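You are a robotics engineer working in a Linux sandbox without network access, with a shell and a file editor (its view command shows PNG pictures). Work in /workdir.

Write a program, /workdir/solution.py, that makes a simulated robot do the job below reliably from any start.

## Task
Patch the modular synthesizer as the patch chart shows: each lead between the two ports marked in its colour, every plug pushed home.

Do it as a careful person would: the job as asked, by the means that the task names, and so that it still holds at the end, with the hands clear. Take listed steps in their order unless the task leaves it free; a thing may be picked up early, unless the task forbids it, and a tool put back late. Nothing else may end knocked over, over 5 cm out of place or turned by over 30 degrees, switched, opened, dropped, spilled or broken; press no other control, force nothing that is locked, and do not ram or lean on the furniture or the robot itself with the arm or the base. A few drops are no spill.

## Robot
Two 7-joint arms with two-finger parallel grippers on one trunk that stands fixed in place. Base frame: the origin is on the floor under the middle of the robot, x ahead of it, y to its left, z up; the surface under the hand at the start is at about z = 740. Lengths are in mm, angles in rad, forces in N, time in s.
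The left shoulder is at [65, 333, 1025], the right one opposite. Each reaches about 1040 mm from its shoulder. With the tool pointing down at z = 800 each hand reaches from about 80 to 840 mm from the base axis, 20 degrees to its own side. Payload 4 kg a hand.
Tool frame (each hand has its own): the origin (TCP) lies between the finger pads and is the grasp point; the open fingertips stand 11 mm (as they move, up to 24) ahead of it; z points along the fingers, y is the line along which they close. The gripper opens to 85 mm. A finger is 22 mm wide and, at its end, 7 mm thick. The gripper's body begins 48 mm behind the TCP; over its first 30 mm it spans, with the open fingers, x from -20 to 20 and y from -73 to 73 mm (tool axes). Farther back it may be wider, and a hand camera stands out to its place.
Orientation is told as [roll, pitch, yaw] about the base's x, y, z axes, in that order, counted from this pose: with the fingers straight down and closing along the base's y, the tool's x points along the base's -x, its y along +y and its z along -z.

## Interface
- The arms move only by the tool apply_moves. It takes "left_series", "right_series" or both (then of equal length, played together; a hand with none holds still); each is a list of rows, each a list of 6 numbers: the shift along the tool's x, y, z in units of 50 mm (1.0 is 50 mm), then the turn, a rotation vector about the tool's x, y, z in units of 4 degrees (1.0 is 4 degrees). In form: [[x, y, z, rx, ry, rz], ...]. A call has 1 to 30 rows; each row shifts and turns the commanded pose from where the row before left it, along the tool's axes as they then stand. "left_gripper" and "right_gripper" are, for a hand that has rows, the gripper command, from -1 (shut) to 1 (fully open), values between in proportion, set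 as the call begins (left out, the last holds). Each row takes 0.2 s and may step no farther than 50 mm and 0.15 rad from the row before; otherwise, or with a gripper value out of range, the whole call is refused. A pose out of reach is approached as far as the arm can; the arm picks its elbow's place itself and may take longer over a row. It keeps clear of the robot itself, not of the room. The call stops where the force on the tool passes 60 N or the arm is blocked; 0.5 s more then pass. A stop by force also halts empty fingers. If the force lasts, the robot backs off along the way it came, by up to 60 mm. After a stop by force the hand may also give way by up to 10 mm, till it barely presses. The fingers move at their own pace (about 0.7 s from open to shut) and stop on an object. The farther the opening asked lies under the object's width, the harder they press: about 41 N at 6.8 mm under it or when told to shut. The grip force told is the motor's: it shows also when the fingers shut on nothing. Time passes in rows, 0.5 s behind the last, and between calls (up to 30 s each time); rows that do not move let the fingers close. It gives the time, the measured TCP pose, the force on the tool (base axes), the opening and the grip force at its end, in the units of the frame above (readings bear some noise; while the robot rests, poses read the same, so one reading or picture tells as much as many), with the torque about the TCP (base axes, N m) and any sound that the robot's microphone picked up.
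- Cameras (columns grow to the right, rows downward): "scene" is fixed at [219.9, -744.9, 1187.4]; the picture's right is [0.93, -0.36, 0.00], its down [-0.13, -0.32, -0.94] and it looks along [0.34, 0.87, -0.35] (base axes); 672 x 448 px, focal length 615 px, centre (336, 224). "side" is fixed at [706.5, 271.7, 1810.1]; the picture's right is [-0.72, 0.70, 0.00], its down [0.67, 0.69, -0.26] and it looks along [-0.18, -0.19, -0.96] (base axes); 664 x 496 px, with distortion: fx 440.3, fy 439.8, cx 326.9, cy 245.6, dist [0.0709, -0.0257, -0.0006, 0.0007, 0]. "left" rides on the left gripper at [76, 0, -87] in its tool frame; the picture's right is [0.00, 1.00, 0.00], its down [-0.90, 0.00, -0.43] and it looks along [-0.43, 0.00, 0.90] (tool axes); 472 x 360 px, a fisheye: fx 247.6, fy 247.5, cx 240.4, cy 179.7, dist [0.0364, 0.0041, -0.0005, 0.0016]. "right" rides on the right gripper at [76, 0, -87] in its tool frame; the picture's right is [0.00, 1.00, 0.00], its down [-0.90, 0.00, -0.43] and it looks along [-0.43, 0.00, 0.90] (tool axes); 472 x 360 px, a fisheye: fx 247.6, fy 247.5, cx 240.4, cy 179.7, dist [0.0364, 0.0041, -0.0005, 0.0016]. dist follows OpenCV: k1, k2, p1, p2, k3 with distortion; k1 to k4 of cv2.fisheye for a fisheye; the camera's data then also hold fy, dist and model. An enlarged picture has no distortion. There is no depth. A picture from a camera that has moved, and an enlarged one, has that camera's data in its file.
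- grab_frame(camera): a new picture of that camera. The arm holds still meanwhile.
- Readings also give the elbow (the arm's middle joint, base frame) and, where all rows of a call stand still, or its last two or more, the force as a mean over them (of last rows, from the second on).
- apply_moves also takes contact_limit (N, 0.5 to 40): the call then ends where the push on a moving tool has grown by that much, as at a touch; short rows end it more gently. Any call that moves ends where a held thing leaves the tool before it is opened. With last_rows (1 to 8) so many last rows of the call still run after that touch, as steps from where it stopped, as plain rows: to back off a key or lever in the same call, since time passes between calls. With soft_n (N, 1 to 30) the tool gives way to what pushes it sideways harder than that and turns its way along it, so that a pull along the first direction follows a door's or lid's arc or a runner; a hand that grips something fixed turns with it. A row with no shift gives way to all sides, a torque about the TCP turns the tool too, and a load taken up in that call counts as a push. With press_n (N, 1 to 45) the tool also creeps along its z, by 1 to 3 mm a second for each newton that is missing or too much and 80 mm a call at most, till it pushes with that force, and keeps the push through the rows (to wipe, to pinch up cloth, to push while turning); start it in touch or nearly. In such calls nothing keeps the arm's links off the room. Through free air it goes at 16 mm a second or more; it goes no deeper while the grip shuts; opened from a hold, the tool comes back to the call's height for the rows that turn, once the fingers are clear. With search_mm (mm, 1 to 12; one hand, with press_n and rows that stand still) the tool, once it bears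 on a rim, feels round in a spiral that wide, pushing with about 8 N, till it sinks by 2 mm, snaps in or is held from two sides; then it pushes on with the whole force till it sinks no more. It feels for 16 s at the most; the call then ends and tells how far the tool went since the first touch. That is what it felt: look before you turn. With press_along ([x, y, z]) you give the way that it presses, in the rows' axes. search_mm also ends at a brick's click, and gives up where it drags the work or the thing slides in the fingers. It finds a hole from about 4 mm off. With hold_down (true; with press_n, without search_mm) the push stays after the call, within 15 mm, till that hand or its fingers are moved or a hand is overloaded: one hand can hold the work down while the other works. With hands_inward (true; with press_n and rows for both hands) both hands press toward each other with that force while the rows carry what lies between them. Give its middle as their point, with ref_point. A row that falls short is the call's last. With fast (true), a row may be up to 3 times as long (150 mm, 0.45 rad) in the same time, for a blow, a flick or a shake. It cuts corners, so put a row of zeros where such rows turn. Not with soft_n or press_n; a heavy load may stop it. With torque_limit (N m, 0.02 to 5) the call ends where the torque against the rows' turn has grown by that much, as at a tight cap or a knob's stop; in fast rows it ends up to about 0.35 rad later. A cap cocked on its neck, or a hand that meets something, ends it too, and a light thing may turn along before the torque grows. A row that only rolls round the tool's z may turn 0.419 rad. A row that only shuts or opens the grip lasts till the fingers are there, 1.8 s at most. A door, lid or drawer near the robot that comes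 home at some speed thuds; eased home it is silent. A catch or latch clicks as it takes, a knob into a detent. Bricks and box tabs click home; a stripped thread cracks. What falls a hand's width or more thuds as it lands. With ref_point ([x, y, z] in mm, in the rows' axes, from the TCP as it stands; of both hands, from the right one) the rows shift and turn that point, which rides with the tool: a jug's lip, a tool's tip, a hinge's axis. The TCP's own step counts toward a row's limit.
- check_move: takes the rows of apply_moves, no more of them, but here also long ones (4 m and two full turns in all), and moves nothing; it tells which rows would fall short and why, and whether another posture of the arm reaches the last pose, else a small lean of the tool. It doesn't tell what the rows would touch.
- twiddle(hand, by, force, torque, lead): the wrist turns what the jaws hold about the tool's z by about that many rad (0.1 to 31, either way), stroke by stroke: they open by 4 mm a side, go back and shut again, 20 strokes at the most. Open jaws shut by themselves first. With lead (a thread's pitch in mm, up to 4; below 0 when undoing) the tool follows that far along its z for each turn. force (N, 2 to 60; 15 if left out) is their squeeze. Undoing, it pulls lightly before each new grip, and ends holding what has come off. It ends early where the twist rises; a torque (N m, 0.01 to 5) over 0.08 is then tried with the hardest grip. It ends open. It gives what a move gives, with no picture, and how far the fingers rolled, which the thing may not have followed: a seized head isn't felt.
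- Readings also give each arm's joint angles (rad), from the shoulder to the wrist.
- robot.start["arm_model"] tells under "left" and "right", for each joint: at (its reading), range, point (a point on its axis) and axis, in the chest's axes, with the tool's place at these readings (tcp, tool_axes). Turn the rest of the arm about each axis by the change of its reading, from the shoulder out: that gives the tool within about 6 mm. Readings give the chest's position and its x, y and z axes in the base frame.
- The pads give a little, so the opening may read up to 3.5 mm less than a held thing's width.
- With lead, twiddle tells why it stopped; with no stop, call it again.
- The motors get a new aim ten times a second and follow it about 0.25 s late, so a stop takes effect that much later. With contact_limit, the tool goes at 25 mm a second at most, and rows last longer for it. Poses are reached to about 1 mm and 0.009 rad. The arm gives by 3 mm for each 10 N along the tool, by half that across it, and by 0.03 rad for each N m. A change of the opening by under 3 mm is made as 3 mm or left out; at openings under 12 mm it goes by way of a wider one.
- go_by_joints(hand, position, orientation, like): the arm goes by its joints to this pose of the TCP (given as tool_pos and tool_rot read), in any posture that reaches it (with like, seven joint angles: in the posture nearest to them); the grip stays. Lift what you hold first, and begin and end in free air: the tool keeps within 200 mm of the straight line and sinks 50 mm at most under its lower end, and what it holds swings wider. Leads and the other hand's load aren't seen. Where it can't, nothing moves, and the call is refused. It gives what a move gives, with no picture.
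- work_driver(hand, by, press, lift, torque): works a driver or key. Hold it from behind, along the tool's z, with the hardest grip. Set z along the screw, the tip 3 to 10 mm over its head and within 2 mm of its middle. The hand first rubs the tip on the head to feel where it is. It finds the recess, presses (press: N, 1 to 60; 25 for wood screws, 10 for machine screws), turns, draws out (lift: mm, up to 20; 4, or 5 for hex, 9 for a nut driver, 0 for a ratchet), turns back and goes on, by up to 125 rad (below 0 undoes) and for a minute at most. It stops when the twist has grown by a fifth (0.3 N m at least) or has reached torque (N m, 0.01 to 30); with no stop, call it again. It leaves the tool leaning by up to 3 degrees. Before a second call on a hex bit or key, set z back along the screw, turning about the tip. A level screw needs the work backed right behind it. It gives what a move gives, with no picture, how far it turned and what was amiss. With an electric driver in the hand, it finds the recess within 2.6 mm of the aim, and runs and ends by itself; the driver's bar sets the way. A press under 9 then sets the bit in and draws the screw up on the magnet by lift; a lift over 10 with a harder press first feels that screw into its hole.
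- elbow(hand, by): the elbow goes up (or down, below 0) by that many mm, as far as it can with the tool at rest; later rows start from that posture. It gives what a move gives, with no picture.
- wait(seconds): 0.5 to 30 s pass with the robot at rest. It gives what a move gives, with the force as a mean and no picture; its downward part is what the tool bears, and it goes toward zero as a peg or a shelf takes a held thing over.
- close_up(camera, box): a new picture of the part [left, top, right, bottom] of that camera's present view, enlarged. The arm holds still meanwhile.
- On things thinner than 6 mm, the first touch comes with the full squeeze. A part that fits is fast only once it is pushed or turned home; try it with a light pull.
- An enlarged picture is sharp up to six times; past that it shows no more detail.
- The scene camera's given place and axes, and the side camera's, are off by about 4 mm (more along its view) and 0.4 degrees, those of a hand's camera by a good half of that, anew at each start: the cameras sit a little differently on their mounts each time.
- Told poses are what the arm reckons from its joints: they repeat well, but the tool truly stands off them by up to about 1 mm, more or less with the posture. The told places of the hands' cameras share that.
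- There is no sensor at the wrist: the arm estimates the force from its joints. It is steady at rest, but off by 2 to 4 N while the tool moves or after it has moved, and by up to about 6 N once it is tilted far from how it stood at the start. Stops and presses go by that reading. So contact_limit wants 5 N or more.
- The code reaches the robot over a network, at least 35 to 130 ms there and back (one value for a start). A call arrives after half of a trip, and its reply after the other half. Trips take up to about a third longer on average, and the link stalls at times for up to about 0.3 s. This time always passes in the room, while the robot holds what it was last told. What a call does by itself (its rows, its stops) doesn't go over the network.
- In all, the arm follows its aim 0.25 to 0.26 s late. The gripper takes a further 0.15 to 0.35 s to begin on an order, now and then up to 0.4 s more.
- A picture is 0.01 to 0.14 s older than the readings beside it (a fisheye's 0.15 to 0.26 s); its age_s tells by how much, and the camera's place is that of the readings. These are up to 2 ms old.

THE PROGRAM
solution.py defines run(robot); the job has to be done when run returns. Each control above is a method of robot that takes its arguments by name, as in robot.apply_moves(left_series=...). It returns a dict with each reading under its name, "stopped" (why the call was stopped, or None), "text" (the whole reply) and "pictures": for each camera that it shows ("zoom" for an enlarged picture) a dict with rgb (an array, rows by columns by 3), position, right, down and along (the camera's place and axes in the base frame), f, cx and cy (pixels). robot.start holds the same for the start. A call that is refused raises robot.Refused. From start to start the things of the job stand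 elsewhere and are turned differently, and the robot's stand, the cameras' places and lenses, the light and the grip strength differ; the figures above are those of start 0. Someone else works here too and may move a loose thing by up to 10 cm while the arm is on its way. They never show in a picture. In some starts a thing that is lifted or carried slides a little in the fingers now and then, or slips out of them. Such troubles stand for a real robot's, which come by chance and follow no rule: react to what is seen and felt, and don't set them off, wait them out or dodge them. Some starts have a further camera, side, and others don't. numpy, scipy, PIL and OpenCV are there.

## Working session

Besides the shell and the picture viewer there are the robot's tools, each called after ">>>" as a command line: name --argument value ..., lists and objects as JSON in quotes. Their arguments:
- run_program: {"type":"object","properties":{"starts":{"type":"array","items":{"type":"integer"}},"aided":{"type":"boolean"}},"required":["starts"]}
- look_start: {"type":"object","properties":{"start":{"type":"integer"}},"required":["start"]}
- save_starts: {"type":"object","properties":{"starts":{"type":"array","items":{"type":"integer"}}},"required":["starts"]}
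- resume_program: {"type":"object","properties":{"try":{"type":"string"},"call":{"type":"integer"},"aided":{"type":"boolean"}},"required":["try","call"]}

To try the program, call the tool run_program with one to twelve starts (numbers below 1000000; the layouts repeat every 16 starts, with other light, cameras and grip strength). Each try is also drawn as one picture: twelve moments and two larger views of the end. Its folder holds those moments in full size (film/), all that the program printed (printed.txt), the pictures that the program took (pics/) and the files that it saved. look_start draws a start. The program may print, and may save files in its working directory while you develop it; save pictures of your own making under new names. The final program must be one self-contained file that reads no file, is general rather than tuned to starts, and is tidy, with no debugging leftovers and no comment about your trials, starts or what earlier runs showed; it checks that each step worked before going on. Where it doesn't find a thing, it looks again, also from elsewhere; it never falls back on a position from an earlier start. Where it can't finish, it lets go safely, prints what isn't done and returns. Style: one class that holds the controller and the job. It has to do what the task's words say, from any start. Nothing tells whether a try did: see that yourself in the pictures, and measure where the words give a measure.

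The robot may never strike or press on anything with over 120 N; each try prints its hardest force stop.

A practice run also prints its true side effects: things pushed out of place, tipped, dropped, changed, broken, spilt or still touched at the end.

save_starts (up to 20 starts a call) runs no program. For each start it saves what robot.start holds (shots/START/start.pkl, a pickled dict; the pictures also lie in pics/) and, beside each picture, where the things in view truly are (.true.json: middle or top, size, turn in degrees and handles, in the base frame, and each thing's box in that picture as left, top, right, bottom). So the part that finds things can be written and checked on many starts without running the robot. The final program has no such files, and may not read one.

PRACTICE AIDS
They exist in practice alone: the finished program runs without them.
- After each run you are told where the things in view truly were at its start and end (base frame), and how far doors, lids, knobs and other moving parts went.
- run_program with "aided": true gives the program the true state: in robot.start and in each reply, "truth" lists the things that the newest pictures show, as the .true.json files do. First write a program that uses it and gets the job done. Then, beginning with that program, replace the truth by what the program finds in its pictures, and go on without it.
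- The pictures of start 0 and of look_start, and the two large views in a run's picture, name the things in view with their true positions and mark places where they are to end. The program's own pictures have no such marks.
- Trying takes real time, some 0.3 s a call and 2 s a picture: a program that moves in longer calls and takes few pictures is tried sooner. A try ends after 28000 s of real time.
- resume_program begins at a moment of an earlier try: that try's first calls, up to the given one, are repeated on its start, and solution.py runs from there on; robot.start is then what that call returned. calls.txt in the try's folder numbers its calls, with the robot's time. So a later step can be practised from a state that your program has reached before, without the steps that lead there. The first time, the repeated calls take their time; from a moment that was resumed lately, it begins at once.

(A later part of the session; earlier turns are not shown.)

```bash
cd /workdir && sed -n 420,900p main.py
```

```text
    def park(self, hand):
        self.back_out(hand)
        if self.pose(hand)[0][2] < 1015 and not self.points_down(hand):
            self.glide({hand: self.wayside(hand, self.pose(hand)[0])})
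        if max(apart(self.pose(hand), self.parked(hand))) > 10:
            self.swing(hand, *self.parked(hand))

    # --------------------------------------------------------------- cameras

    def look(self, hand, pixels=None, margin=10):
        """A picture from a hand's camera, enlarged on these pixels of its view if any are given."""
        if pixels is None:
            picture = self.robot.grab_frame(camera=hand)["pictures"][hand]
        else:
            size = np.array(self.lens[hand][0]["rgb"].shape[1::-1])
            low = np.clip(pixels.min(0) - margin, size * [0.1, 0.0], size * 0.9 - 70)
            high = np.clip(pixels.max(0) + margin, low + 70, size * 0.9)
            picture = self.robot.close_up(camera=hand, box=[int(v) for v in (*low, *high)])["pictures"]["zoom"]
        return {**picture, "position": picture["position"] + self.pose(hand)[1] @ self.camera_shift[hand]}

    def zoom(self, hand, points, margin=6):
        """A picture from a hand's camera, enlarged on these points."""
        (place, axes), (lens, (lens_place, lens_axes)) = self.pose(hand), self.lens[hand]
        return self.look(hand, project(lens, lens_place + (points - place) @ axes @ lens_axes.T), margin)

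    def calibrate(self, hand):
        """Find how the camera sits on its mount, from the outline of the open fingertips."""
        place, axes = self.pose(hand)
        half = self.state[hand + "_width"] / 2
        outline, outward = [], []
        for s in (-1, 1):
            for a, b, normal in (([8.1, s * (half + 1.5), 11.6], [8.1, s * (half + 5.5), 11.6], UP),
                                 ([6.1, s * half, 11.6], [-9.3, s * half, 11.6], [0, -s, 0]),
                                 ([-11.3, s * half, 8.6], [-11.3, s * half, -12], [0, -s, 0])):
                outline.append(place + np.linspace(a, b, 8) @ axes.T)
                outward.append(axes @ normal)
        outline = np.array(outline)
        picture = self.zoom(hand, outline.reshape(-1, 3), margin=16)
        grey = cv2.GaussianBlur(picture["rgb"].astype(np.float32).mean(2), (0, 0), 0.8)
        pixels = project(picture, outline)
        normals = unit(pixels[:, -1] - pixels[:, 0])[:, ::-1] * [-1, 1]
        normals *= np.sign(((project(picture, outline[:, 0] + outward) - pixels[:, 0]) * normals).sum(1))[:, None]
        shift = np.zeros(3)
        for reach in (26, 8):
            across = np.arange(-reach, reach, 0.25)
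            probes = project(picture, outline - shift)[:, :, None] + across[:, None] * normals[:, None, None]
            steepest = np.gradient(sample(grey, probes), axis=2).argmax(2)
            edges = np.take_along_axis(probes, steepest[..., None, None], 2)[:, :, 0]
            fit = least_squares(lambda x: ((project(picture, outline - x) - edges) * normals[:, None]).sum(2).ravel(),
                                shift, loss="cauchy", f_scale=reach / 8)
            shift = fit.x
        if np.mean(abs(fit.fun) < 2) < 0.75 or np.linalg.norm(shift) > 12:
            return False
        self.camera_shift[hand] += axes.T @ shift
        return True

    # ------------------------------------------------------- panel and chart

    def on_panel(self, points, panel=None):
        origin, axes = panel or self.panel
        return origin + np.asarray(points, float) @ axes.T

    def in_panel(self, points):
        return (np.asarray(points, float) - self.panel[0]) @ self.panel[1]

    def panel_yaw(self):
        return math.degrees(math.atan2(self.panel[1][1, 1], self.panel[1][0, 1]))

    @staticmethod
    def corners(extent):
        return np.array([[u, v, 0.0] for u in extent[:2] for v in extent[2:]])

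    @staticmethod
    def panel_sketch(scale):
        """How the panel roughly looks: a light field with dark jacks, labels and knobs in a dark case."""
        u, v, _ = np.moveaxis(plane_grid(np.zeros(3), np.eye(3), CASE, scale), -1, 0)
        sketch = ((u > FIELD[0]) & (u < FIELD[1]) & (v > FIELD[2]) & (v < FIELD[3])).astype(np.float32)
        across = u % 48 - 24
        sketch[np.hypot(across, v - KNOBS[0, 1]) < 9] = 0
        sketch[(abs(across) < 13) & (abs(v - 51) < 4)] = 0.6
        for row in (-33, 0, 33):
            sketch[np.hypot(across, v - row) < 5] = 0.5
            sketch[(abs(across) < 11) & (abs(v - row + 11.5) < 3)] = 0.65
        return sketch

    def spot_panel(self, picture):
        """Where in a picture the panel roughly lies, or None."""
        sketch, extent, scale = self.panel_sketch(2.0), (-420, 420, -300, 300), 2.0
        middle = np.array([630.0, picture["position"][1], TABLE_GUESS + PANEL_HEIGHT])
        best, panel = 0.5, None
        for yaw in np.arange(-45, 46, 2.5):
            axes = np.column_stack([heading(yaw - 90), heading(yaw), UP])
            grid = plane_grid(middle, axes, extent, scale)
            view = np.log(rectify(picture, grid).mean(2) + 30)
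            score, (x, y) = peak(cv2.matchTemplate(view, sketch, cv2.TM_CCOEFF_NORMED))
            if score > best:
                best, panel = score, (grid[round(y), round(x)] - axes @ [CASE[0], CASE[3], 0], axes)
        return panel

    def fit_panel(self, picture, panel, marks, seen_at):
        """The panel's pose that shows its marks where they were seen, and how far off each one stays."""
        pixels = project(picture, self.on_panel(seen_at, panel))
        pixel_size = np.linalg.norm(panel[0] - picture["position"]) / picture["f"]

        def moved(x):
            return panel[0] + x[:3], cv2.Rodrigues(x[3:] / 100)[0] @ panel[1]

        def misfit(x):
            errors = (project(picture, self.on_panel(marks, moved(x))) - pixels) * pixel_size
            return np.r_[errors.ravel(), moved(x)[1][:2, 2] * 20]

        fit = least_squares(misfit, np.zeros(6), loss="soft_l1", f_scale=0.3)
        return moved(fit.x), np.hypot(*fit.fun[:-2].reshape(-1, 2).T)

    def fit_jacks(self, picture, panel):
        """The panel's pose from the rings of its empty jacks, or None."""
        scale, marks = 0.4, np.array(list(JACKS.values()))
        radius = np.hypot(*np.mgrid[-20:21, -20:21]) * scale
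        for reach in (15, 6, 5):
            view = np.log(rectify(picture, plane_grid(*panel, CASE, scale)).mean(2) + 12)
            rings = 0
            for ring in (2, 3, 4.2, 5.4):
                band = np.exp(-(radius - ring) ** 2 / 0.72)
                kernel = band * (radius - np.average(radius, weights=band))
                rings = rings + cv2.filter2D(view, -1, kernel / abs(kernel).sum()) ** 2
            seen_at = []
            for u, v, _ in marks:
                corner = np.round(np.array([u - CASE[0], CASE[3] - v]) / scale).astype(int) - reach
                x, y = corner + peak(rings[corner[1]:, corner[0]:][:2 * reach + 1, :2 * reach + 1])[1]
                seen_at.append([CASE[0] + x * scale, CASE[3] - y * scale, 0])
            panel, errors = self.fit_panel(picture, panel, marks, seen_at)
        return panel if np.sum(errors < 0.6) >= 15 else None

    @staticmethod
    def ink(picture, panel, margin):
        """The panel's print as seen from above, free of shadows and of coloured cables."""
        extent = np.array(CASE) + MAP_SCALE * margin * np.array([-1, 1, -1, 1])
        _, saturation, value = balanced_hsv(rectify(picture, plane_grid(*panel, extent, MAP_SCALE)))
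        darkness = np.clip(1 - value / surround(value, 5 / MAP_SCALE), 0, 0.5) * (saturation < 0.42) * (value > 8)
        return cv2.GaussianBlur(darkness, (0, 0), 1.0)

    def match_panel(self, picture, panel, reach):
        """The panel's pose from its labels, as far as they show between the cables, or None."""
        labels = [jack + [0, -10, 0] for jack in JACKS.values()] + [[u, 51, 0] for u in KNOBS[:, 0]]
        wide, high = 34, 14
        for margin in (int(reach / MAP_SCALE), 7):
            view = self.ink(picture, panel, margin)
            marks, scores = [], []
            for u, v, _ in labels:
                x, y = round((u - CASE[0]) / MAP_SCALE), round((CASE[3] - v) / MAP_SCALE)
                window = view[y - high:y + high + 1 + 2 * margin, x - wide:x + wide + 1 + 2 * margin]
                patch = self.panel_map[y - high:y + high + 1, x - wide:x + wide + 1]
                scores.append(cv2.matchTemplate(window + 0.01 * self.random.random(window.shape, np.float32),
                                                patch, cv2.TM_CCOEFF_NORMED))
                marks.append([u, v, 0.0])
            votes = sum(cv2.dilate(np.maximum(s, 0) ** 3, np.ones((5, 5))) for s in scores)
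            low = np.maximum(np.round(peak(votes)[1]).astype(int) - 7, 0)
            peaks = [peak(s[low[1]:low[1] + 15, low[0]:low[0] + 15]) for s in scores]
            good = np.array([score > 0.6 for score, _ in peaks])
            if good.sum() < 5:
                return None
            shifts = np.array([[*((low + place - margin) * MAP_SCALE * [1, -1]), 0] for _, place in peaks])
            panel, errors = self.fit_panel(picture, panel, np.array(marks)[good], (marks + shifts)[good])
        return panel if np.sum(errors < 0.6) >= max(5, 0.6 * len(errors)) else None

    def chart_diagrams(self, picture):
        """Every framed drawing of the panel in a picture: its corners and a straightened view."""
        value = picture["rgb"].astype(np.float32).max(2)
        dark = value < 0.6 * surround(cv2.GaussianBlur(value, (0, 0), 1), 21)
        outlines, family = cv2.findContours(dark.astype(np.uint8), cv2.RETR_CCOMP, cv2.CHAIN_APPROX_SIMPLE)
        holes = {}
        for outline, links in zip(outlines, family[0] if outlines else []):
            if links[3] >= 0 and cv2.contourArea(outline) > 300:
                holes.setdefault(links[3], []).append(outline)
        size = plane_grid(np.zeros(3), np.eye(3), CASE, 0.5).shape[1::-1]
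        field = (self.corners(FIELD)[[1, 3, 2, 0], :2] - [CASE[0], CASE[3]]) * [2, -2]
        for parts in holes.values():
            hull = cv2.convexHull(np.vstack(parts))
            quad = cv2.approxPolyDP(hull, 0.03 * cv2.arcLength(hull, True), True)[:, 0].astype(np.float32)
            if len(quad) == 4 and cv2.contourArea(quad) > 4000:
                quad = quad[np.argsort(np.arctan2(*(quad - quad.mean(0)).T[::-1]))]
                mapping = cv2.getPerspectiveTransform(quad, field.astype(np.float32))
                yield quad, cv2.warpPerspective(picture["rgb"], mapping, size)

    @staticmethod
    def chart_marks(view):
        """The pair of jacks that a straightened diagram marks in each colour, or None if it is unclear."""
        hue, saturation, value = balanced_hsv(view)
        grid = plane_grid(np.zeros(3), np.eye(3), CASE, 0.5)
        marks = {}
        for jack, place in JACKS.items():
            radius = np.linalg.norm(grid - place, axis=2)
            dot, paper = (radius > 2.5) & (radius < 4.2), (radius > 8) & (radius < 16)
            if np.median(saturation[dot]) > 0.35:
                tint = np.degrees(np.angle(np.exp(1j * np.radians(hue[dot])).mean()))
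                colour = min(HUES, key=lambda name: abs((tint - HUES[name][0] + 180) % 360 - 180))
                marks.setdefault(colour, []).append(jack)
            elif np.median(value[dot]) < 0.45 * np.median(value[paper]):
                marks.setdefault("black", []).append(jack)
        return marks if marks and all(len(pair) == 2 for pair in marks.values()) else None

    # ----------------------------------------------------------------- plugs

    @staticmethod
    def colour_map(picture, colour, near):
        """How much each pixel looks like a lead of this colour that is about at the point near."""
        if "hsv" not in picture:
            picture["hsv"] = balanced_hsv(picture["rgb"])
        hue, saturation, value = picture["hsv"]
        pixels_per_mm = picture["f"] / np.linalg.norm(near - picture["position"])
        if colour == "black":
            value = value / surround(value, 24 * pixels_per_mm)
            likeness = np.clip((0.82 - value) / 0.3, 0, 1) * np.clip((0.2 - saturation * value) / 0.08, 0, 1)
        else:
            off = ((hue - HUES[colour][0] + 180) % 360 - 180) / HUES[colour][1]
            tint = saturation * np.exp(-off ** 4)
            purest = cv2.dilate(cv2.blur(tint, (2, 2)), np.ones((int(10 * pixels_per_mm) | 1,) * 2))
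            likeness = np.clip((tint / np.maximum(purest, 0.45) - 0.3) / 0.45, 0, 1)
        return cv2.GaussianBlur(likeness.astype(np.float32), (0, 0), 0.6 * pixels_per_mm)

    @staticmethod
    def plug_scores(views, places, axes):
        """How well plugs at these poses fit the views (picture, colour map): 1 at best."""
        probes = [(t, s * o, 0, w) for s in (-1, 1) for t in (-10, -6, -2, 2, 6, 10) for o, w in ((3.5, 1), (5.6, -1))]
        probes += [(t, s * o, rim, w) for s in (-1, 1) for t, o, rim, w in (
            (11, 2.8, 3.3, 1.5), (13.3, 3.0, 3.3, -1.5), (-16, 2.2, 0, 0.7), (-17, 4.8, 0, -0.7),
            (-22, 0.8, 0, 0.7), (-22, 3.8, 0, -0.7), (-29, 0, 0, 0.7), (33, 0, 0, -0.7))]
        along, across, rim, weight = np.array(probes).T
        total = 0
        for picture, likeness in views:
            sight = unit(places - picture["position"])
            sideways = unit(np.cross(axes, sight))
            edge = np.cross(sideways, axes) * -np.sign((sight * axes).sum(1))[:, None]
            points = (places[:, None] + along[:, None] * axes[:, None] + across[:, None] * sideways[:, None]
                      + rim[:, None] * edge[:, None])
            total = total + sample(likeness, project(picture, points)) @ weight
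        return total / len(views) / weight[weight > 0].sum()

    def refine_plug(self, views, place, axis, free):
        """The best-fitting plug pose near this one; free masks the base axes along which it may change."""
        for spread in (2.0, 1.3, 0.9, 0.6, 0.4, 0.25, 0.15, 0.1):
            places = place + spread * self.random.normal(size=(250, 3)) * free
            axes = unit(axis + spread * 0.06 * self.random.normal(size=(250, 3)) * free)
            best = np.argsort(-self.plug_scores(views, places, axes))[:8]
            place, axis = places[best].mean(0), unit(axes[best].mean(0))
        return self.plug_scores(views, place[None], axis[None])[0], place, axis

    def best_plugs(self, views, places, axes, free, count):
        """Up to count distinct plugs, from every pairing of these places and axes, the best first."""
        places = places[np.all([sample(m, project(p, places)) > 0.55 for p, m in views], axis=0)]
        places = places[self.random.permutation(len(places))[:6000]]
        if not len(places):
            return []
        scores = np.array([self.plug_scores(views, places, np.tile(axis, (len(places), 1))) for axis in axes])
        found = []
        for _ in range(count + 3):
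            k, i = np.unravel_index(scores.argmax(), scores.shape)
            if scores[k, i] < 0.25:
                break
            found.append(self.refine_plug(views, places[i], axes[k], free))
            scores[:, np.linalg.norm(places - places[i], axis=1) < 12] = 0
        plugs = []
        for plug in sorted(found, key=lambda f: -f[0]):
            if all(np.linalg.norm(plug[1] - other[1]) > 14 for other in plugs):
                plugs.append(plug)
        return plugs[:count]

    @staticmethod
    def trace_cable(picture, likeness, place, axis, steps):
        """The way of the cable over the table from a lying plug, in steps of 5 mm, and how clearly each step shows."""
        ways, bearings, scores = (place - 25 * axis)[None, None], np.arctan2([-axis[1]], [-axis[0]]), np.zeros((1, 0))
        for _ in range(steps):
            bearings = (bearings[:, None] + np.radians([-20, -8, 0, 8, 20])).ravel()
            ahead = np.column_stack([np.cos(bearings), np.sin(bearings), 0 * bearings])
            ways, scores = np.repeat(ways, 5, axis=0), np.repeat(scores, 5, axis=0)
            ends = ways[:, -1] + 5 * ahead
            on, *beside = (sample(likeness, project(picture, ends + s * np.cross(ahead, UP))) for s in (0, -5, 5))
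            ways, scores = np.hstack([ways, ends[:, None]]), np.column_stack([scores, on - np.maximum(*beside)])
            keep = np.argsort(-scores.sum(1))[:80]
            ways, bearings, scores = ways[keep], bearings[keep], scores[keep]
        return ways[0, 1:], scores[0]

    def lying_plugs(self, picture, colour, middle, reach, least):
        """The plugs of this colour that lie within reach of the point middle and fit this well, the clearest first."""
        middle = np.r_[middle[:2], self.table + BARREL_RADIUS]
        places = plane_grid(middle, np.eye(3), (-reach, reach, -reach, reach), 2.0).reshape(-1, 3)
        eye = picture["position"]
        in_view = ((places - eye) @ (picture["down"] - 0.15 * picture["along"]) < 0) & (places[:, 1] < self.wall)
        printed = CARD if colour == "black" else CASE
        in_view &= ~hides(self.panel, CASE, eye, places) & ~hides(self.card, printed, eye, places)
        view = picture, self.colour_map(picture, colour, middle)
        plugs = self.best_plugs([view], places[in_view], [heading(a) for a in range(0, 360, 10)], np.array([1, 1, 0]), 4)
        enlarged = picture.get("model") != "fisheye"
        # Its own shadow makes a black plug look wider: it may fit less well, but its cable has to show better.
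        least, least_cable = (least - 0.1, 0.5) if enlarged and colour == "black" else (least, 0.3)

        def is_plug(score, place, axis):
            barrel = [place + t * axis + s * np.cross(axis, UP) for t in (-8, -4, 0, 4, 8) for s in (-3, 3)]
            if score < least or enlarged and sample(view[1], project(picture, barrel)).mean() < 0.87:
                return False
            return self.trace_cable(*view, place, axis, 7 if enlarged else 20)[1].mean() > least_cable

        return [plug for plug in plugs if is_plug(*plug)][:2]

    # ---------------------------------------------------------------- survey

    def unfold(self):
        """Bring both arms into their working posture and find how their cameras sit."""
        down = pointing(180, 90)
        self.move_together({"left": ([450, 300, 1080], down), "right": ([450, -150, 1080], down)})
        for hand in ("right", "left"):
            for x, y in ((380, 150), (350, 110), (410, 200)):
                self.swing(hand, [x, SIDE[hand] * y, 980], pointing(-80 * SIDE[hand], 45))
                if self.calibrate(hand):
                    break

    def find_panel(self):
        """Measure the panel and keep a map of its print."""
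        self.swing("right", [400, -260, 1050], pointing(80, 80))
        for x, y in ((480, 210), (480, 40), (540, 270), (420, 130)):
            self.glide({"left": ([x, y, 1000], pointing(-35, 50))})
            rough = self.spot_panel(self.look("left"))
            if rough:
                self.glide({"left": (rough[0] + [-105, 65, 195], pointing(-30, 56))})
                rough = self.spot_panel(self.look("left"))
            if rough:
                picture = self.zoom("left", self.on_panel(self.corners(CASE), rough))
                self.panel = self.fit_jacks(picture, rough)
                if self.panel:
                    self.panel_map = self.ink(picture, self.panel, 0)
                    self.table, self.wall = self.panel[0][2] - PANEL_HEIGHT, self.panel[0][1] + WALL_GUESS
                    return
        raise RuntimeError("the synthesizer was not found")

    def find_card(self, views):
        """Measure the card that the chart is on, from the corners of its diagram in these views (picture, corners)."""
        def card(x):
            return x[:3], x[5] * np.column_stack([heading(x[3] - 90), pointing(x[3], -x[4])[:, [2, 0]]])

        def misfit(x):
            diagram = self.on_panel(self.corners(FIELD)[[1, 3, 2, 0]], card(x))
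            errors = [project(picture, diagram) - quad for picture, quad in views]
            return np.r_[np.ravel(errors), (self.on_panel(self.corners(CARD)[0], card(x))[2] - self.table) / 3]

        self.card = card(least_squares(misfit, [*(self.panel[0] + [250, 0, 100]), 0, 60, 1.2]).x)

    def read_chart(self):
        """The pair of jacks for each colour, as two looks at the chart agree on it."""
        readings = []
        for x, y, azimuth in ((-40, 130, -28), (-20, 100, -24), (-60, 120, -35), (-30, 40, -15), (-30, -20, -5)):
            self.glide({"left": (self.panel[0] + [x, y, 220], pointing(azimuth, 28))})
            for rough, _ in self.chart_diagrams(self.look("left")):
                picture = self.look("left", rough)
                for quad, view in self.chart_diagrams(picture):
                    marks = self.chart_marks(view)
                    readings.append((marks, (picture, quad)))
                    views = [view for other, view in readings if other == marks]
                    if marks and len(views) > 1:
                        self.find_card(views)
                        return marks
        raise RuntimeError("the chart could not be read")

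    def find_wall(self, picture):
        """Measure where the wall stands, from the dark line at its foot."""
        middle = np.array([picture["position"][0], self.panel[0][1], self.table])
        grid = plane_grid(middle, np.eye(3), (-300, 300, 320, 480), 1.0)
        view = np.log(rectify(picture, grid).mean(2) + 5)
        darkness = np.percentile(surround(view, 15) - 1 - view, 30, axis=1)
        if darkness.max() > 0.05:
            self.wall = grid[darkness.argmax(), 0, 1]

    def look_for(self, colours):
        """Look down on the table from one place after another till these leads are sighted, by both their plugs
        if one has not been enough."""
        def wanted():
            return [colour for colour in colours if len(self.sighted.get(colour, [])) < (2 if self.failures > 1 else 1)]

        x, y, _ = self.panel[0]
        left = self.wall - WRIST_ROOM - 35
        lookouts = [("left", x - 20, left, -90), ("right", x - 20, y - 265, 90), ("left", 400, 130, -90),
                    ("right", 400, -120, 90), ("left", x + 80, left - 15, 90), ("right", x + 60, y - 280, -90),
                    ("left", 420, left - 15, 90), ("right", 400, 0, -90)]
        for hand in SIDE:
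            self.park(hand)
        for number, (hand, x, y, azimuth) in enumerate(lookouts):
            self.park(OTHER[hand])
            place = np.array([x, y, 1020.0])
            self.swing(hand, place, self.within_reach(hand, place, pointing(azimuth, 90)))
            picture = self.look(hand)
            if number == 0:
                self.find_wall(picture)
            for colour in wanted():
                for _, place, _ in self.lying_plugs(picture, colour, self.pose(hand)[0], 290, 0.45):
                    if all(np.linalg.norm(place - known) > 20 for known, _ in self.sighted.get(colour, [])):
                        close_up = self.zoom(hand, around(place, [80, 80, 0]))
                        for _, *plug in self.lying_plugs(close_up, colour, place, 60, 0.62 - 0.02 * self.failures):
                            self.sighted.setdefault(colour, []).append(plug)
            if not wanted():
                return

    # -------------------------------------------------------------- planning

    def at_jack(self, jack, azimuth, back=0.0, up=0.0):
        """The tool's pose with its plug home in a jack, or this far behind and above that."""
        bearing = self.panel_yaw() + azimuth
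        axes = pointing(bearing, SLOPE)
        return self.on_panel(JACKS[jack]) + (SEATED + up) * UP - back * heading(bearing) - axes @ PLUG_IN_TOOL, axes

    @staticmethod
    @functools.lru_cache(maxsize=None)
    def crowding(jack, azimuth, other):
        """How much a hand that comes to a jack from this side meets the plug in another one, or the knobs."""
        axes, heights = pointing(90 + azimuth, SLOPE), np.arange(10.0, 130.0, 10.0)
        points, weights = (KNOBS, 1.0) if other is None else (JACKS[other] + heights[:, None] * UP, (30 / (heights + 10)) ** 2)
        way = [JACKS[jack] + (SEATED + up) * UP - back * heading(90 + azimuth) for back, up in ((0, 0), (0, 22), (30, 40), (70, 75))]
        gaps = np.min([gripper_gap((points - plug) @ axes + PLUG_IN_TOOL) for plug in way], axis=0)
        return float(np.sum(weights * np.maximum(0, 14 - gaps) ** 2))

    def approaches(self, hand, jack, leading):
        """The sides from which a hand may come to a jack, each with how awkward it is for the arm."""
        costs = {}
        for inward in range(-15, 41, 5) if leading else range(-40, 101, 5):
            azimuth = -SIDE[hand] * inward
            wrist = self.wrist_offset(hand, *self.at_jack(jack, azimuth))
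            costs[azimuth] = (0.02 * (inward - 10) ** 2 + 3 * max(0, WRIST_NEAR + 10 - np.linalg.norm(wrist)) ** 2
                              + max(0, np.linalg.norm(wrist) - WRIST_FAR) ** 2
                              + max(0, (wrist + self.shoulder(hand))[1] + WRIST_ROOM - self.wall) ** 2)
        return costs

    def best_approach(self, costs, jack, taken):
        """The least cost of coming to a jack past the plugs in the taken ones, and the side for it."""
        return min((cost + sum(self.crowding(jack, azimuth, other) for other in [None, *taken]), azimuth)
                   for azimuth, cost in costs.items())

    def plan_order(self, chart):
        """The order of the leads in which the seated plugs are least in the way of the later ones."""
        sides = {jack: self.approaches(hand, jack, hand == "left")
                 for pair in chart.values() for hand, jack in zip(SIDE, pair)}

        @functools.lru_cache(maxsize=None)
        def rest(done):
            taken, plans = [jack for colour in done for jack in chart[colour]], []
            for colour in sorted(set(chart) - done):
                first, second = chart[colour]
                cost, order = rest(done | {colour})
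                plans.append((cost + self.best_approach(sides[first], first, taken)[0]
                              + self.best_approach(sides[second], second, taken + [first])[0], [colour] + order))
            return min(plans, default=(0.0, []))

        return rest(frozenset())[1]

    # ---------------------------------------------------------- taking a lead

    def nearer_hand(self, place):
        return "left" if place[1] > min(self.panel[0][1], 100) else "right"

    def shunned(self, place):
        """How much a place on the table is to be avoided: under the patched leads, where a grasp failed, or far off."""
        u, v, _ = self.in_panel(place)
        under_leads = bool(self.seated) and abs(u) < CASE[1] + 15 and v > 0
        return 6 * under_leads + 6 * sum(np.linalg.norm(place - missed) < 12 for missed in self.missed) + place[0] / 1000

    def grasp_pose(self, hand, place, axis, radius=BARREL_RADIUS):
        """The handiest lean of the tool over a lying plug or cable: how awkward it is, and the tool's pose."""
        plugs = [JACKS[jack] + height * UP for jack in self.seated for height in (20, 40, 60)]
        solid = np.vstack([*plane_grid(*self.panel, CASE, 6.0), *plane_grid(*self.card, CARD, 6.0),
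                           self.on_panel([*KNOBS, *plugs])])
        solid = solid[np.linalg.norm((solid - place)[:, :2], axis=1) < 220]
        leans = []
        for pitch, roll in itertools.product(range(-24, 25, 8), range(-20, 21, 2)):
            axes = turn(np.cross(axis, UP), pitch) @ turn(axis, roll) @ from_above(axis)
            tool = place - (26 - radius) * axes[:, 2]
            raised_finger = (2 + 12 / radius) * abs(math.sin(math.radians(roll)))
            reach = np.linalg.norm(self.wrist_offset(hand, tool, axes))
            stretch = max(0, reach - WRIST_FAR, WRIST_NEAR - reach)
            leans.append((25 * (1 + axes[2, 2]) + 15 * max(0, raised_finger - 0.5) ** 2 + stretch ** 2 / 8, tool, axes))
        best = math.inf, None
        for cost, tool, axes in sorted(leans, key=lambda lean: lean[0]):
            if cost < best[0]:
                leftmost = max((GRIPPER_CORNERS @ axes[1]).max(), 0.7 * WRIST_ROOM - WRIST_BACK * axes[1, 2])
                gap = min(gripper_gap((solid - tool) @ axes).min(initial=99), self.wall - tool[1] - leftmost)
```

```bash
cd /workdir && sed -n 900,1435p main.py
```

```text
                gap = min(gripper_gap((solid - tool) @ axes).min(initial=99), self.wall - tool[1] - leftmost)
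                best = min(best, (cost + max(0, 14 - gap) ** 2 / 8, (tool, axes)), key=lambda option: option[0])
        return best

    def choose_grasp(self, hand, colour, middle, close):
        """Look at a lying lead, from high up or close by, and choose how to take it: by a plug if that is handy,
        else by the cable, as near to a plug as may be."""
        reach = 20 if close else 100
        picture = self.zoom(hand, around(middle, [reach + 45, reach + 45, 0]))
        plugs = self.lying_plugs(picture, colour, middle, reach, 0.52 if close else 0.45)
        if not plugs:
            raise RuntimeError(f"the {colour} lead is no longer where it was")
        likeness = {each: self.colour_map(picture, each, middle) for each in [*HUES, "black"]}
        others = np.max([image for each, image in likeness.items() if each != colour], axis=0)
        along, beside = np.meshgrid(np.arange(-13, 14, 2.0), np.r_[-19:-4:2.0, 5:20:2.0])

        def rated(plug, place, axis, behind=0.0, extra=0.0):
            awkward, pose = self.grasp_pose(hand, place, axis, CABLE_RADIUS if behind else BARREL_RADIUS)
            pixels = project(picture, place + along[..., None] * axis + beside[..., None] * np.cross(axis, UP))
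            clutter = np.maximum(sample(others, pixels), sample(likeness[colour], pixels) * (abs(beside) > 6)).mean()
            cost = awkward + self.shunned(place) + min(25, 400 * clutter ** 2) + 20 * max(0, 0.6 - plug[0])
            return Grasp(awkward > 20 + 6 * self.failures, cost + extra, plug[1:], place, pose, behind)

        grasps = [rated(plug, *plug[1:]) for plug in plugs]
        for plug in [] if close else plugs:
            way, scores = self.trace_cable(picture, likeness[colour], *plug[1:], 40)
            for k in (3, 5, 7, 10, *range(14, 37, 2)):
                behind = 30.0 + 5 * k
                extra = np.interp(behind, [55, NEAR_PLUG + 10], [12, 35])
                in_sight = scores[k - 2:k + 3].min() > 0.45 and scores[:k].mean() > 0.35
                if in_sight and all(grasp.barred or grasp.cost > extra for grasp in grasps):
                    place = way[k - 1:k + 2].mean(0) + (CABLE_RADIUS - BARREL_RADIUS) * UP
                    grasps += [rated(plug, place, sign * unit(way[k - 3] - way[k + 3]), behind, extra)
                               for sign in ((1,) if behind <= NEAR_PLUG else (1, -1))]
        return min(grasps, key=lambda grasp: grasp[:2])

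    def overhead(self, hand, place, axes):
        """A pose high over a place on the table, turned as these axes are."""
        high = np.array([min(place[0], 860.0), min(place[1], self.wall - WRIST_ROOM - 30), 1030.0])
        return high, self.within_reach(hand, high, from_above(-axes[:, 0]))

    def fly_to_lead(self, colour):
        """Bring the nearer hand high over the handier plug of a lying lead; gives the hand and that plug's place."""
        if colour not in self.sighted:
            self.look_for([colour])
        if colour not in self.sighted:
            raise RuntimeError(f"the {colour} lead was not found on the table")
        place, axis = min(self.sighted.pop(colour), key=lambda plug: self.shunned(plug[0])
                          + min(10, self.grasp_pose(self.nearer_hand(plug[0]), *plug)[0]))
        hand = self.nearer_hand(place)
        self.park(OTHER[hand])
        if not self.points_down(hand):
            self.park(hand)
        self.swing(hand, *self.overhead(hand, place, from_above(axis)))
        return hand, place

    def take_from_wall(self, hand, colour, place, axis):
        """Draw the cable behind a plug away from the wall, with shut fingers that go down where it leaves them room,
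        and take it before it springs back."""
        high = np.array([np.clip(place[0] - 80 * axis[0], 400, 750), self.wall - WRIST_ROOM - 35, 1020.0])
        self.swing(hand, high, self.within_reach(hand, high, pointing(-90, 90)))
        picture = self.zoom(hand, around(place - 80 * axis, [110, 70, 0]))
        way, scores = self.trace_cable(picture, self.colour_map(picture, colour, place), place, axis, 30)
        room = minimum_filter1d(np.clip(self.wall - way[:, 1], 0, 20) * (scores > 0.1), 5)
        x = np.clip(way[:, 0], 400, 840)
        k = np.argmax(room - abs(x - way[:, 0]) - abs(np.arange(len(way)) - 5) / 3)
        start, inward, ahead = np.array([x[k], self.wall - 40, self.table + 50]), heading(-90), np.sign(place[0] - way[-1, 0])
        upright = self.within_reach(hand, start + 60 * inward, from_above([ahead, 0, 0]))
        axes = turn([1, 0, 0], 35) @ upright
        self.way_out[hand] = [self.overhead(hand, start, upright)]
        self.swing(hand, *self.way_out[hand][0])
        self.move(hand, start + 30 * inward + 60 * UP, axes, opening=0)
        self.way_out[hand].append((start + 80 * inward + 40 * UP, upright))
        for aside in (0, 20, -20):
            self.move(hand, start + [ahead * aside, 0, 0], axes, step=15)
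            self.feel(hand, -inward, 35)
            self.move(hand, self.pose(hand)[0] + 2 * inward, axes)
            if self.touch_down(hand, 1.5) < 2.5:
                break
        self.move(hand, self.pose(hand)[0] + 45 * inward, axes, step=6)
        self.move(hand, self.pose(hand)[0] + 20 * inward, upright, step=6)
        self.move(hand, self.pose(hand)[0] - 1.5 * UP, upright, opening=42)
        self.grip(hand, 42)
        hop = np.array([14 * UP, 28 * inward, -14 * UP])
        self.play({hand: np.pad(hop @ upright / 50, ((0, 0), (0, 3))).tolist()})
        self.take(hand, "across", f"the {colour} lead by the wall", 30.0 + 5 * k)

    def take_lying(self, hand, colour, grasp):
        """Go down on a lying lead and take it."""
        tool, axes = grasp.pose
        self.way_out[hand] = [self.overhead(hand, tool, axes)]
        if apart(self.pose(hand), self.way_out[hand][0])[1] > 10:
            self.swing(hand, *self.way_out[hand][0])
        hover = tool - 100 * axes[:, 2]
        hover[1] = min(hover[1], tool[1])
        self.move(hand, hover, self.within_reach(hand, hover, axes), opening=18)
        if not grasp.behind:
            grasp = self.choose_grasp(hand, colour, grasp.place, close=True)
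            if max(apart((tool, axes), grasp.pose)) > 40:
                raise RuntimeError(f"the {colour} lead does not lie still")
            tool, axes = grasp.pose
        self.way_out[hand].append((tool + 60 * UP, axes))
        self.move(hand, tool + 50 * UP, axes, step=25)
        if self.touch_down(hand, 0.2 if grasp.behind else max(0.5, 2.2 - 12 * math.hypot(*axes[:2, 2]))) > 6:
            raise RuntimeError(f"the fingers came down on something beside the {colour} lead")
        self.take(hand, "across", f"the {colour} lead on the table", grasp.behind)

    def pick_up(self, colour):
        """Take a lying lead at or near a plug and lift it, or else drag it to where that can be done."""
        hand, place = self.fly_to_lead(colour)
        grasp = self.choose_grasp(hand, colour, place, close=False)
        self.missed.append(grasp.place)
        if not grasp.barred:
            self.take_lying(hand, colour, grasp)
        elif grasp.place[1] > self.wall - 70:
            self.take_from_wall(hand, colour, *grasp.plug)
        else:
            raise RuntimeError(f"the {colour} lead lay out of the fingers' reach")
        self.missed.clear()
        self.move(hand, *self.way_out[hand].pop(), step=12)
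        if self.behind[hand] <= NEAR_PLUG:
            self.lift(hand)
        else:
            self.drag(hand)

    def beside_case(self, hand, place):
        """The place, moved out to this hand's side if it is behind the synthesizer."""
        u, v, height = self.in_panel(place)
        return self.on_panel([-SIDE[hand] * max(abs(u), CASE[1] + 55) if v > CASE[2] else u, v, height])

    def drag(self, hand):
        """Drag a lead to the free table beside the synthesizer, and let go of it there."""
        place, axes = self.pose(hand)
        free = np.r_[self.panel[0][:2] + [-150, 250 * SIDE[hand]], place[2]]
        upright = from_above(-axes[:, 0])
        self.move(hand, self.beside_case(hand, place), axes, step=15)
        self.move(hand, free, upright, step=15)
        self.way_out[hand] = [self.overhead(hand, free, upright)]
        self.touch_down(hand, 2.0)
        self.grip(hand, 21)

    def lift(self, hand):
        """Lift a lead till its other plug dangles, and bring it round before the synthesizer."""
        high, upright = self.way_out[hand].pop()
        high = self.beside_case(hand, high)
        high[2] = self.presenting(hand)[0][2]
        self.move(hand, high, self.within_reach(hand, high, upright), step=30)
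        y = np.clip(high[1], -150, self.parked("left")[0][1] if hand == "left" else 100)
        self.swing(hand, [HANDOVER[0] + 20, y, high[2]], from_above(-upright[:, 0]))

    def lay_down(self, hand, colour):
        """Lay the lead that dangles from a hand out on the free table, and let go of it."""
        side, down = SIDE[hand], pointing(-90 * SIDE[hand], 90)
        leads = [place[0] for plugs in self.sighted.values() for place, _ in plugs if abs(place[1]) < 260]
        x = np.clip(min(leads, default=math.inf) - 50, HANDOVER[0] - 20, min(self.panel[0][0] - 140, HANDOVER[0] + 80))
        self.park(OTHER[hand])
        self.present(hand)
        self.glide({hand: ([x, -60 * side, self.table + 350], down)})
        self.glide({hand: ([x, 140 * side, self.table + 70], down)})
        self.way_out[hand] = [([x, 140 * side, 1030.0], down)]
        self.touch_down(hand, 2.0)
        self.grip(hand, 21)
        self.sighted[colour] = [(np.array([x, -50 * side, self.table + BARREL_RADIUS]), heading(-90 * side))]
        self.back_out(hand)

    def presenting(self, hand):
        """The pose in which a hand lets the other plug of its lead dangle at the handover place."""
        if self.hold[hand] != "across":
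            return HANDOVER + [0, 58 * SIDE[hand], 210], pointing(-90 * SIDE[hand], SLOPE)
        aside, height = (30, 330 - self.behind[hand]) if self.behind[hand] else (85, 300)
        return HANDOVER + [0, aside * SIDE[hand], height], pointing(-90 * SIDE[hand], 90)

    def present(self, hand):
        """Bring the lead that dangles from a hand to the handover place."""
        if self.hold[hand] != "across":
            self.glide({hand: self.presenting(hand)})
        elif not self.is_at(hand, *self.presenting(hand)):
            self.swing(hand, *self.presenting(hand))

    def shake_off(self, hand):
        """Turn a hand's camera underneath for a moment, so that a lead that is caught on it slides off."""
        inward, place = -90 * SIDE[hand], HANDOVER + [0, 40 * SIDE[hand], 300]
        for azimuth, slope in ((inward, 90), (-inward, 90), (-inward, 155), (-inward, 90), (inward, 90)):
            self.swing(hand, place, pointing(azimuth, slope), same_wrist=True)

    def dangling_plug(self, hand, colour):
        """Look at the dangling plug from two sides; gives its place, its axis and the views."""
        side = SIDE[hand]
        level = pointing(-90 * side, SLOPE)
        for distance, reach, leans in ((90, 45, (14, 31)), (140, 90, (14, 31, 50, 70))):
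            views = []
            for aside in (-0.5, 0.5):
                self.move(hand, HANDOVER + [aside * distance, side * (distance + 13), 5], level, opening=40)
                picture = self.zoom(hand, around(HANDOVER, [reach, reach * 0.4, reach]))
                views.append((picture, self.colour_map(picture, colour, HANDOVER)))
            span = np.arange(-reach, reach, 2.5)
            places = HANDOVER + np.stack(np.meshgrid(span, span, span), -1).reshape(-1, 3)
            axes = [-UP] + [pointing(azimuth, 90 - lean)[:, 2] for lean in leans
                            for azimuth in range(0, 360, 45 if lean < 45 else 30)]
            for score, place, axis in self.best_plugs(views, places, axes, np.ones(3), 1):
                if axis[2] < -0.1 and score > (0.55 if axis[2] < -0.75 else 0.72):
                    return place, axis, views
        raise RuntimeError(f"no {colour} plug was seen dangling")

    def dangling_grasp(self, hand, place, axis):
        """The handiest side from which to take a plug that dangles aslant: how awkward it is, and the tool's axes."""
        facing = Rotation.align_vectors([axis], [-UP])[0].as_matrix() @ pointing(-90 * SIDE[hand], SLOPE)
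        cable = place - 45 * axis + np.outer(np.arange(10, 200, 10), UP)
        holder, sides = self.pose(OTHER[hand]), []
        for spin in range(-90, 91, 15):
            axes = turn(axis, spin) @ facing
            tools = place - (PLUG_IN_TOOL + np.outer([0, 60], UP)) @ axes.T
            wrists, body = self.wrist_offset(hand, tools, axes), tools[0] + GRIPPER_CORNERS @ axes.T
            _, v, height = self.in_panel(body).T
            angles, (low, high) = self.posture(hand, tools[0], axes, True), np.transpose(self.arms[hand]["range"])
            lacking = max(0, 20 * (abs(angles - self.state[hand + "_joint angles"]).max() - 1.5),
                          300 * np.maximum(low - angles, angles - high).max() + 20,
                          WRIST_NEAR - np.linalg.norm(wrists, axis=1).min(),
                          self.table + 110 - (wrists + self.shoulder(hand))[:, 2].min(),
                          np.max(np.where(v > CASE[2] - 10, 90, 25 - PANEL_HEIGHT) - height),
                          30 - gripper_gap((body - holder[0]) @ holder[1]).min(),
                          12 - gripper_gap((cable - tools[0]) @ axes).min())
            sides.append((abs(spin - (0, 0, 45, -45)[self.failures % 4]) / 15 + lacking, axes))
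        return min(sides, key=lambda option: option[0])

    def take_dangling(self, hand, colour):
        """Take the plug that dangles from the other hand, so that it stands tip down in the fingers."""
        side, holder = SIDE[hand], OTHER[hand]
        level = pointing(-90 * side, SLOPE)
        if self.pose(hand)[0][2] > HANDOVER[2] + 80 or not self.faces_inward(hand):
            self.park(hand)
            self.present(holder)
            self.swing(hand, HANDOVER + [0, 145 * side, 70], level)
        if self.failures == 2:
            self.shake_off(holder)
        self.present(holder)
        place, axis, views = self.dangling_plug(hand, colour)
        awkward, axes = self.dangling_grasp(hand, place, axis)
        if awkward > 20 + 6 * self.failures:
            raise RuntimeError(f"the {colour} plug hangs out of the fingers' reach")
        self.glide({hand: (place - axes @ (PLUG_IN_TOOL + 40 * UP), axes)})
        picture = self.zoom(hand, around(place, [25, 15, 35]))
        views.append((picture, self.colour_map(picture, colour, place)))
        score, place, truer = self.refine_plug(views, place, axis, np.ones(3))
        if score < 0.55:
            raise RuntimeError(f"the {colour} plug does not hang still")
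        axes = Rotation.align_vectors([truer], [axis])[0].as_matrix() @ axes
< truncated 49 characters >UG_IN_TOOL + 60 * UP), axes)]
        self.move(hand, place - axes @ PLUG_IN_TOOL, axes, step=12)
        self.take(hand, "upright", f"the dangling {colour} plug")
        self.way_out[hand].clear()
        self.glide({hand: (HANDOVER + [0, 55 * side, 40], level)})

    def faces_inward(self, hand):
        """Whether a hand stands as for a handover, and not as for the panel."""
        return self.pose(hand)[1][:, 1] @ pointing(-90 * SIDE[hand], 0)[:, 1] > 0.9 and self.pose(hand)[0][0] < 460

    @staticmethod
    def gathered():
        """The poses of both hands between the handover place and the panel."""
        return {hand: (HANDOVER + [50, 75 * side, 90], pointing(-55 * side, SLOPE)) for hand, side in SIDE.items()}

    def let_dangle(self, hand):
        """Lower this hand's end of the lead under the other hand and let it go, to take its plug anew."""
        side, holder = SIDE[hand], OTHER[hand]
        place, axes = self.presenting(holder)
        if not self.faces_inward(holder):
            self.glide(self.gathered())
        self.move_together({holder: (place - 70 * UP, axes),
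                            hand: (HANDOVER + [0, 125 * side, 150], pointing(-90 * side, 50))}, step=30)
        self.move_together({holder: (place, axes),
                            hand: (HANDOVER + [0, 28 * side, 16 + self.behind[hand]], pointing(-90 * side, 28))}, step=30)
        self.grip(hand, 40)
        self.move(hand, HANDOVER + [0, 105 * side, 25], pointing(-90 * side, SLOPE), step=25)
        self.call("wait", seconds=1.5)

    # -------------------------------------------------------------- plugging

    def register(self, hand, jack):
        """Measure the panel anew with this hand's camera, which also shows whether it has been moved."""
        near = np.array([place for place in JACKS.values() if abs(place[0] - JACKS[jack][0]) < 150])
        picture = self.zoom(hand, self.on_panel(np.vstack([near + [-22, -18, 0], near + [22, 25, 0]])))
        panel = self.match_panel(picture, self.panel, 14)
        if not panel:
            rough = self.spot_panel(self.look(hand))
            panel = rough and self.match_panel(self.zoom(hand, self.on_panel(self.corners(FIELD), rough)), rough, 14)
        if not panel:
            return None
        shift = np.linalg.norm(self.on_panel(JACKS[jack], panel) - self.on_panel(JACKS[jack]))
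        self.panel = panel
        return shift

    def line_up(self, hand, jack):
        """Bring a hand before a jack, with the other one beside it if it holds the other plug; gives the side."""
        side, other = SIDE[hand], OTHER[hand]
        leading = bool(self.hold[other])
        if not leading:
            self.park(other)
        elif self.faces_inward(hand) and self.faces_inward(other):
            self.move_together(self.gathered(), step=30)
        for higher in (0, 0, 35, 70, 0):
            azimuth = self.best_approach(self.approaches(hand, jack, leading), jack, set(self.seated) - {jack})[1]
            targets = {hand: self.at_jack(jack, azimuth, 70, 75 + higher)}
            if leading:
                bearing = self.panel_yaw() + azimuth
                targets[other] = (targets[hand][0] + 165 * heading(bearing - 72 * side),
                                  pointing(bearing + 35 * side, SLOPE))
            if self.points_down(hand):
                self.glide({hand: self.wayside(hand, targets[hand][0])})
            self.glide(targets)
            shift = self.register(hand, jack)
            if shift is not None and shift < 12:
                self.glide({hand: self.at_jack(jack, azimuth, 30, 40)})
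                self.way_out[hand] = [self.at_jack(jack, azimuth, 30, 40)]
                return azimuth
        raise RuntimeError("the panel could not be made out")

    def held_ahead(self, hand, colour):
        """How far the held plug stands ahead of its usual place, from the rim of its barrel against the light panel."""
        place, axes = self.pose(hand)
        ahead, rim = unit(axes[:, 2] * [1, 1, 0]), place + axes @ (0.4 * PLUG_IN_TOOL + 0.6 * PIN_IN_TOOL)
        offsets, bearings = np.arange(-12, 12.1, 0.25), np.radians(np.linspace(-45, 45, 10))
        arc = rim + BARREL_RADIUS * (np.outer(np.sin(bearings), axes[:, 1]) - np.outer(np.cos(bearings), ahead))
        picture = self.zoom(hand, around(rim, 25))
        likeness = self.colour_map(picture, colour, rim)
        paleness = np.log(cv2.GaussianBlur(picture["rgb"].astype(np.float32), (0, 0), 1.2).min(2) + 20)

        def on_arc(image, farther):
            return sample(image, project(picture, arc + (offsets[:, None, None] + farther) * ahead))

        scores = (np.median(on_arc(paleness, -0.7) - on_arc(paleness, 0.7), axis=1)
                  * np.minimum(1, 2 * on_arc(likeness, 7).mean(1)) * (1 - on_arc(likeness, -2).mean(1)))
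        return offsets[scores.argmax()] if scores.max() > 0.35 else 0.0

    def press(self, hand, rows, force, **options):
        """Push the held plug down while the rows run; tells whether it snapped home."""
        down = self.pose(hand)[1].T @ -UP
        return "snap" in self.call("apply_moves", **{hand + "_series": rows}, press_n=force, press_along=down.tolist(),
                                   **options)["text"]

    def release(self, hand):
        """Push a seated plug down once more, and let go while still bearing on it, so that it is not drawn up."""
        down = self.pose(hand)[1].T @ -UP
        for force in (24, 10):
            shift = GIVE * down * (force - self.state[hand + "_wrist_force"][2])
            self.play({hand: [[*(shift / 200), 0, 0, 0]] * 4})
        self.grip(hand, 20)

    def rock(self, hand, angle, force):
        """Push a plug that binds in its jack while rocking it about its pin; tells whether it snapped home."""
        phase = np.linspace(0, 2 * math.pi, 25)[:, None]
        level = np.cross([0, 1, 0], unit(PIN_IN_TOOL - PLUG_IN_TOOL))
        turns = np.diff(angle * (np.sin(phase) * [0, 1, 0] + 0.4 * np.sin(2 * phase) * level), axis=0) / 4
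        rows = np.pad(turns, ((3, 2), (3, 0))).tolist()
        return self.press(hand, rows, force, ref_point=PIN_IN_TOOL.tolist())

    def seat(self, hand, jack, colour, azimuth):
        """Feel the held plug into its jack and push it home, leant a little against the way that the wrist gives."""
        self.move(hand, *self.at_jack(jack, azimuth, 0, 40), step=15)
        ahead = self.held_ahead(hand, colour)
        place, axes = self.at_jack(jack, azimuth, ahead, PIN + 8)
        leant = turn(np.cross(UP, axes[:, 2]), 1.5) @ axes
        self.way_out[hand].append((place + 6 * UP, axes))
        self.move(hand, place + (axes - leant) @ PIN_IN_TOOL, leant, step=15)
        if self.press(hand, [[0.0] * 6] * 5, 30, search_mm=8 if self.failures else 5):
            return True
        in_jack = self.pose(hand)[0][2] < place[2] - PIN
        return in_jack and (self.rock(hand, 4, 22) or self.rock(hand, 8, 30))

    def standing(self, picture, jack, colour):
        """How well a plug of this colour fits a picture if it stands in this jack, how far it is short of home,
        and how much of its colour shows there."""
        rises = np.arange(-3.0, PIN, 0.5)
        places = self.on_panel(JACKS[jack] + (SEATED + rises[:, None]) * UP)
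        likeness = self.colour_map(picture, colour, places[0])
        scores = self.plug_scores([(picture, likeness)], places, np.tile(-UP, (len(rises), 1)))
        return scores.max(), rises[scores.argmax()], sample(likeness, project(picture, places - 6 * UP)).mean()

    def judge(self, jack, fits):
        """Note a plug that is out of its jack or short of home, by how it fits several pictures."""
        scores, rises, colours = np.array(fits).T
        if scores.max() < 0.3 and np.median(colours) < 0.36:
            del self.seated[jack]
        elif scores.max() > 0.55 and rises[scores > 0.45].min() > 4:
            self.proud[jack] = rises[scores.argmax()]

    def plug_in(self, hand, jack, colour):
        """Push the plug that a hand holds upright home in a jack, let go, and see that it stands there."""
        azimuth = self.line_up(hand, jack)
        if not self.seat(hand, jack, colour, azimuth):
            if self.failures:
                self.hold[hand] = "askew"
            raise RuntimeError(f"the {colour} plug did not go home")
        self.way_out[hand].pop()
        self.release(hand)
        self.seated[jack] = colour
        # If the plug slid up in the fingers, they may have met the panel before it was home: take it anew and push.
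        if self.pose(hand)[0][2] < self.at_jack(jack, azimuth)[0][2] - 3.5:
            for up in (16, 1):
                self.move(hand, *self.at_jack(jack, azimuth, 0, up), step=8)
            self.take(hand, "upright", f"the {colour} plug in the jack")
            self.release(hand)
        self.back_out(hand)
        fits = []
        for back, up in ((70, 75), (45, 110), (90, 50)):
            self.glide({hand: self.at_jack(jack, azimuth, back, up)})
            fits.append(self.standing(self.zoom(hand, around(self.on_panel(JACKS[jack] + 20 * UP), [30, 30, 25])), jack, colour))
            if fits[-1][0] > 0.4 and fits[-1][1] < 3:
                return
        self.judge(jack, fits)
        if jack not in self.seated or jack in self.proud:
            raise RuntimeError(f"the {colour} plug does not stand home in its jack")

    def unplug(self, jack):
        """Take a plug out of its jack with a free hand."""
        taken = set(self.seated) - {jack}
        hand = min((each for each in SIDE if not self.hold[each]),
                   key=lambda each: self.best_approach(self.approaches(each, jack, False), jack, taken)[0])
        azimuth = self.line_up(hand, jack)
        self.grip(hand, 24)
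        self.move(hand, *self.at_jack(jack, azimuth, 0, self.proud.pop(jack, 0.0)), step=10)
        self.take(hand, "upright", f"the {self.seated[jack]} plug in the jack")
        del self.seated[jack]
        self.move(hand, *self.at_jack(jack, azimuth, 0, PIN + 10), step=5)
        self.back_out(hand)

    def inspect(self):
        """Look over the patched panel from several sides, and judge every plug."""
        fits = {jack: [] for jack in self.seated}
        for hand in SIDE:
            self.park(hand)
        for hand, x, y, azimuth, slope in (("right", -140, -120, 42, 46), ("right", -70, -180, 70, 46),
                                           ("left", -130, 110, -42, 48), ("left", -70, 130, -65, 58)):
            self.park(OTHER[hand])
            self.glide({hand: (self.panel[0] + [x, y, 170], pointing(azimuth, slope))})
            picture = self.zoom(hand, self.on_panel(np.vstack([self.corners(FIELD), self.corners(FIELD) + 30 * UP])))
            self.panel = self.match_panel(picture, self.panel, 14) or self.panel
            for jack, colour in self.seated.items():
                fits[jack].append(self.standing(picture, jack, colour))
        for jack in fits:
            self.judge(jack, fits[jack])

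    # ------------------------------------------------------------------- job

    def is_patched(self, pair):
        return all(jack in self.seated and jack not in self.proud for jack in pair)

    def next_step(self, colour, pair):
        """Do what the state of this lead calls for."""
        for hand in SIDE:
            self.back_out(hand)
        if self.state["left_elbow"][1] > self.wall - 130:
            self.swing("left", *self.pose("left"), same_wrist=True)
        holding = [hand for hand in SIDE if self.hold[hand]]
        unready = [hand for hold in ("across", "askew") for hand in holding if self.hold[hand] == hold]
        jacks = [jack for jack in pair if jack not in self.seated]
        proud = [jack for jack in pair if jack in self.proud]
        if proud:
            self.unplug(proud[0])
        elif len(holding) == len(jacks) and not unready:
            self.plug_in(holding[0], jacks[0], colour)
        elif len(jacks) == 1:
            self.unplug(*set(pair) - set(jacks))
        elif len(holding) == 2:
            self.let_dangle(unready[0])
        elif holding and self.failures < 4:
            self.take_dangling(OTHER[holding[0]], colour)
        elif holding:
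            self.lay_down(holding[0], colour)
        else:
            self.pick_up(colour)

    def let_go(self, colour, pair):
        """Set down whatever the hands hold of a lead that could not be patched."""
        for hand in SIDE:
            self.back_out(hand)
        if all(self.hold.values()):
            self.let_dangle("left")
        for hand in [hand for hand in SIDE if self.hold[hand]]:
            seated = [jack for jack in pair if jack in self.seated]
            if seated:
                front = self.on_panel([JACKS[seated[0]][0] - 40 * SIDE[hand], CASE[2] - 50, 0])
                self.glide({hand: (front + 70 * UP, self.pose(hand)[1])})
                self.way_out[hand] = [self.pose(hand)]
                self.move(hand, front, step=15)
                self.grip(hand, 30)
            else:
                self.lay_down(hand, colour)

    def attempt(self, step, *arguments):
        """Do a step; tells whether it went through, and prints why not."""
        try:
            step(*arguments)
        except (RuntimeError, self.robot.Refused) as trouble:
            print(f"Trouble: {trouble}.")
            return False
        return True

    def patch(self, colour, pair):
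        """Put one lead between its two jacks, trying again after each step that goes wrong."""
        self.failures = 0
        for _ in range(32):
            if self.is_patched(pair) or self.failures > 5:
                break
            self.failures = 0 if self.attempt(self.next_step, colour, pair) else self.failures + 1
        if not any(self.attempt(self.let_go, colour, pair) for _ in range(2)):
            for hand in SIDE:
                self.attempt(self.grip, hand, 30)

    def survey(self):
        """Find the panel, read the chart and sight the leads."""
        self.find_panel()
        self.chart = self.read_chart()
        self.look_for(list(self.chart))

    def work(self):
        self.attempt(self.unfold)
        any(self.attempt(self.survey) for _ in range(3))
        if not self.chart:
            print("Not done: no lead is patched.")
            return
        order = undone = self.plan_order(self.chart)
        for _ in range(3):
            for colour in undone:
                self.patch(colour, self.chart[colour])
            self.attempt(self.inspect)
            undone = [colour for colour in order if not self.is_patched(self.chart[colour])]
            if not undone:
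                break
        for hand in SIDE:
            self.attempt(self.park, hand)
        print(f"Not done, these leads are not patched: {', '.join(undone)}." if undone else "All leads are patched.")


def run(robot):
    Patcher(robot).work()
```

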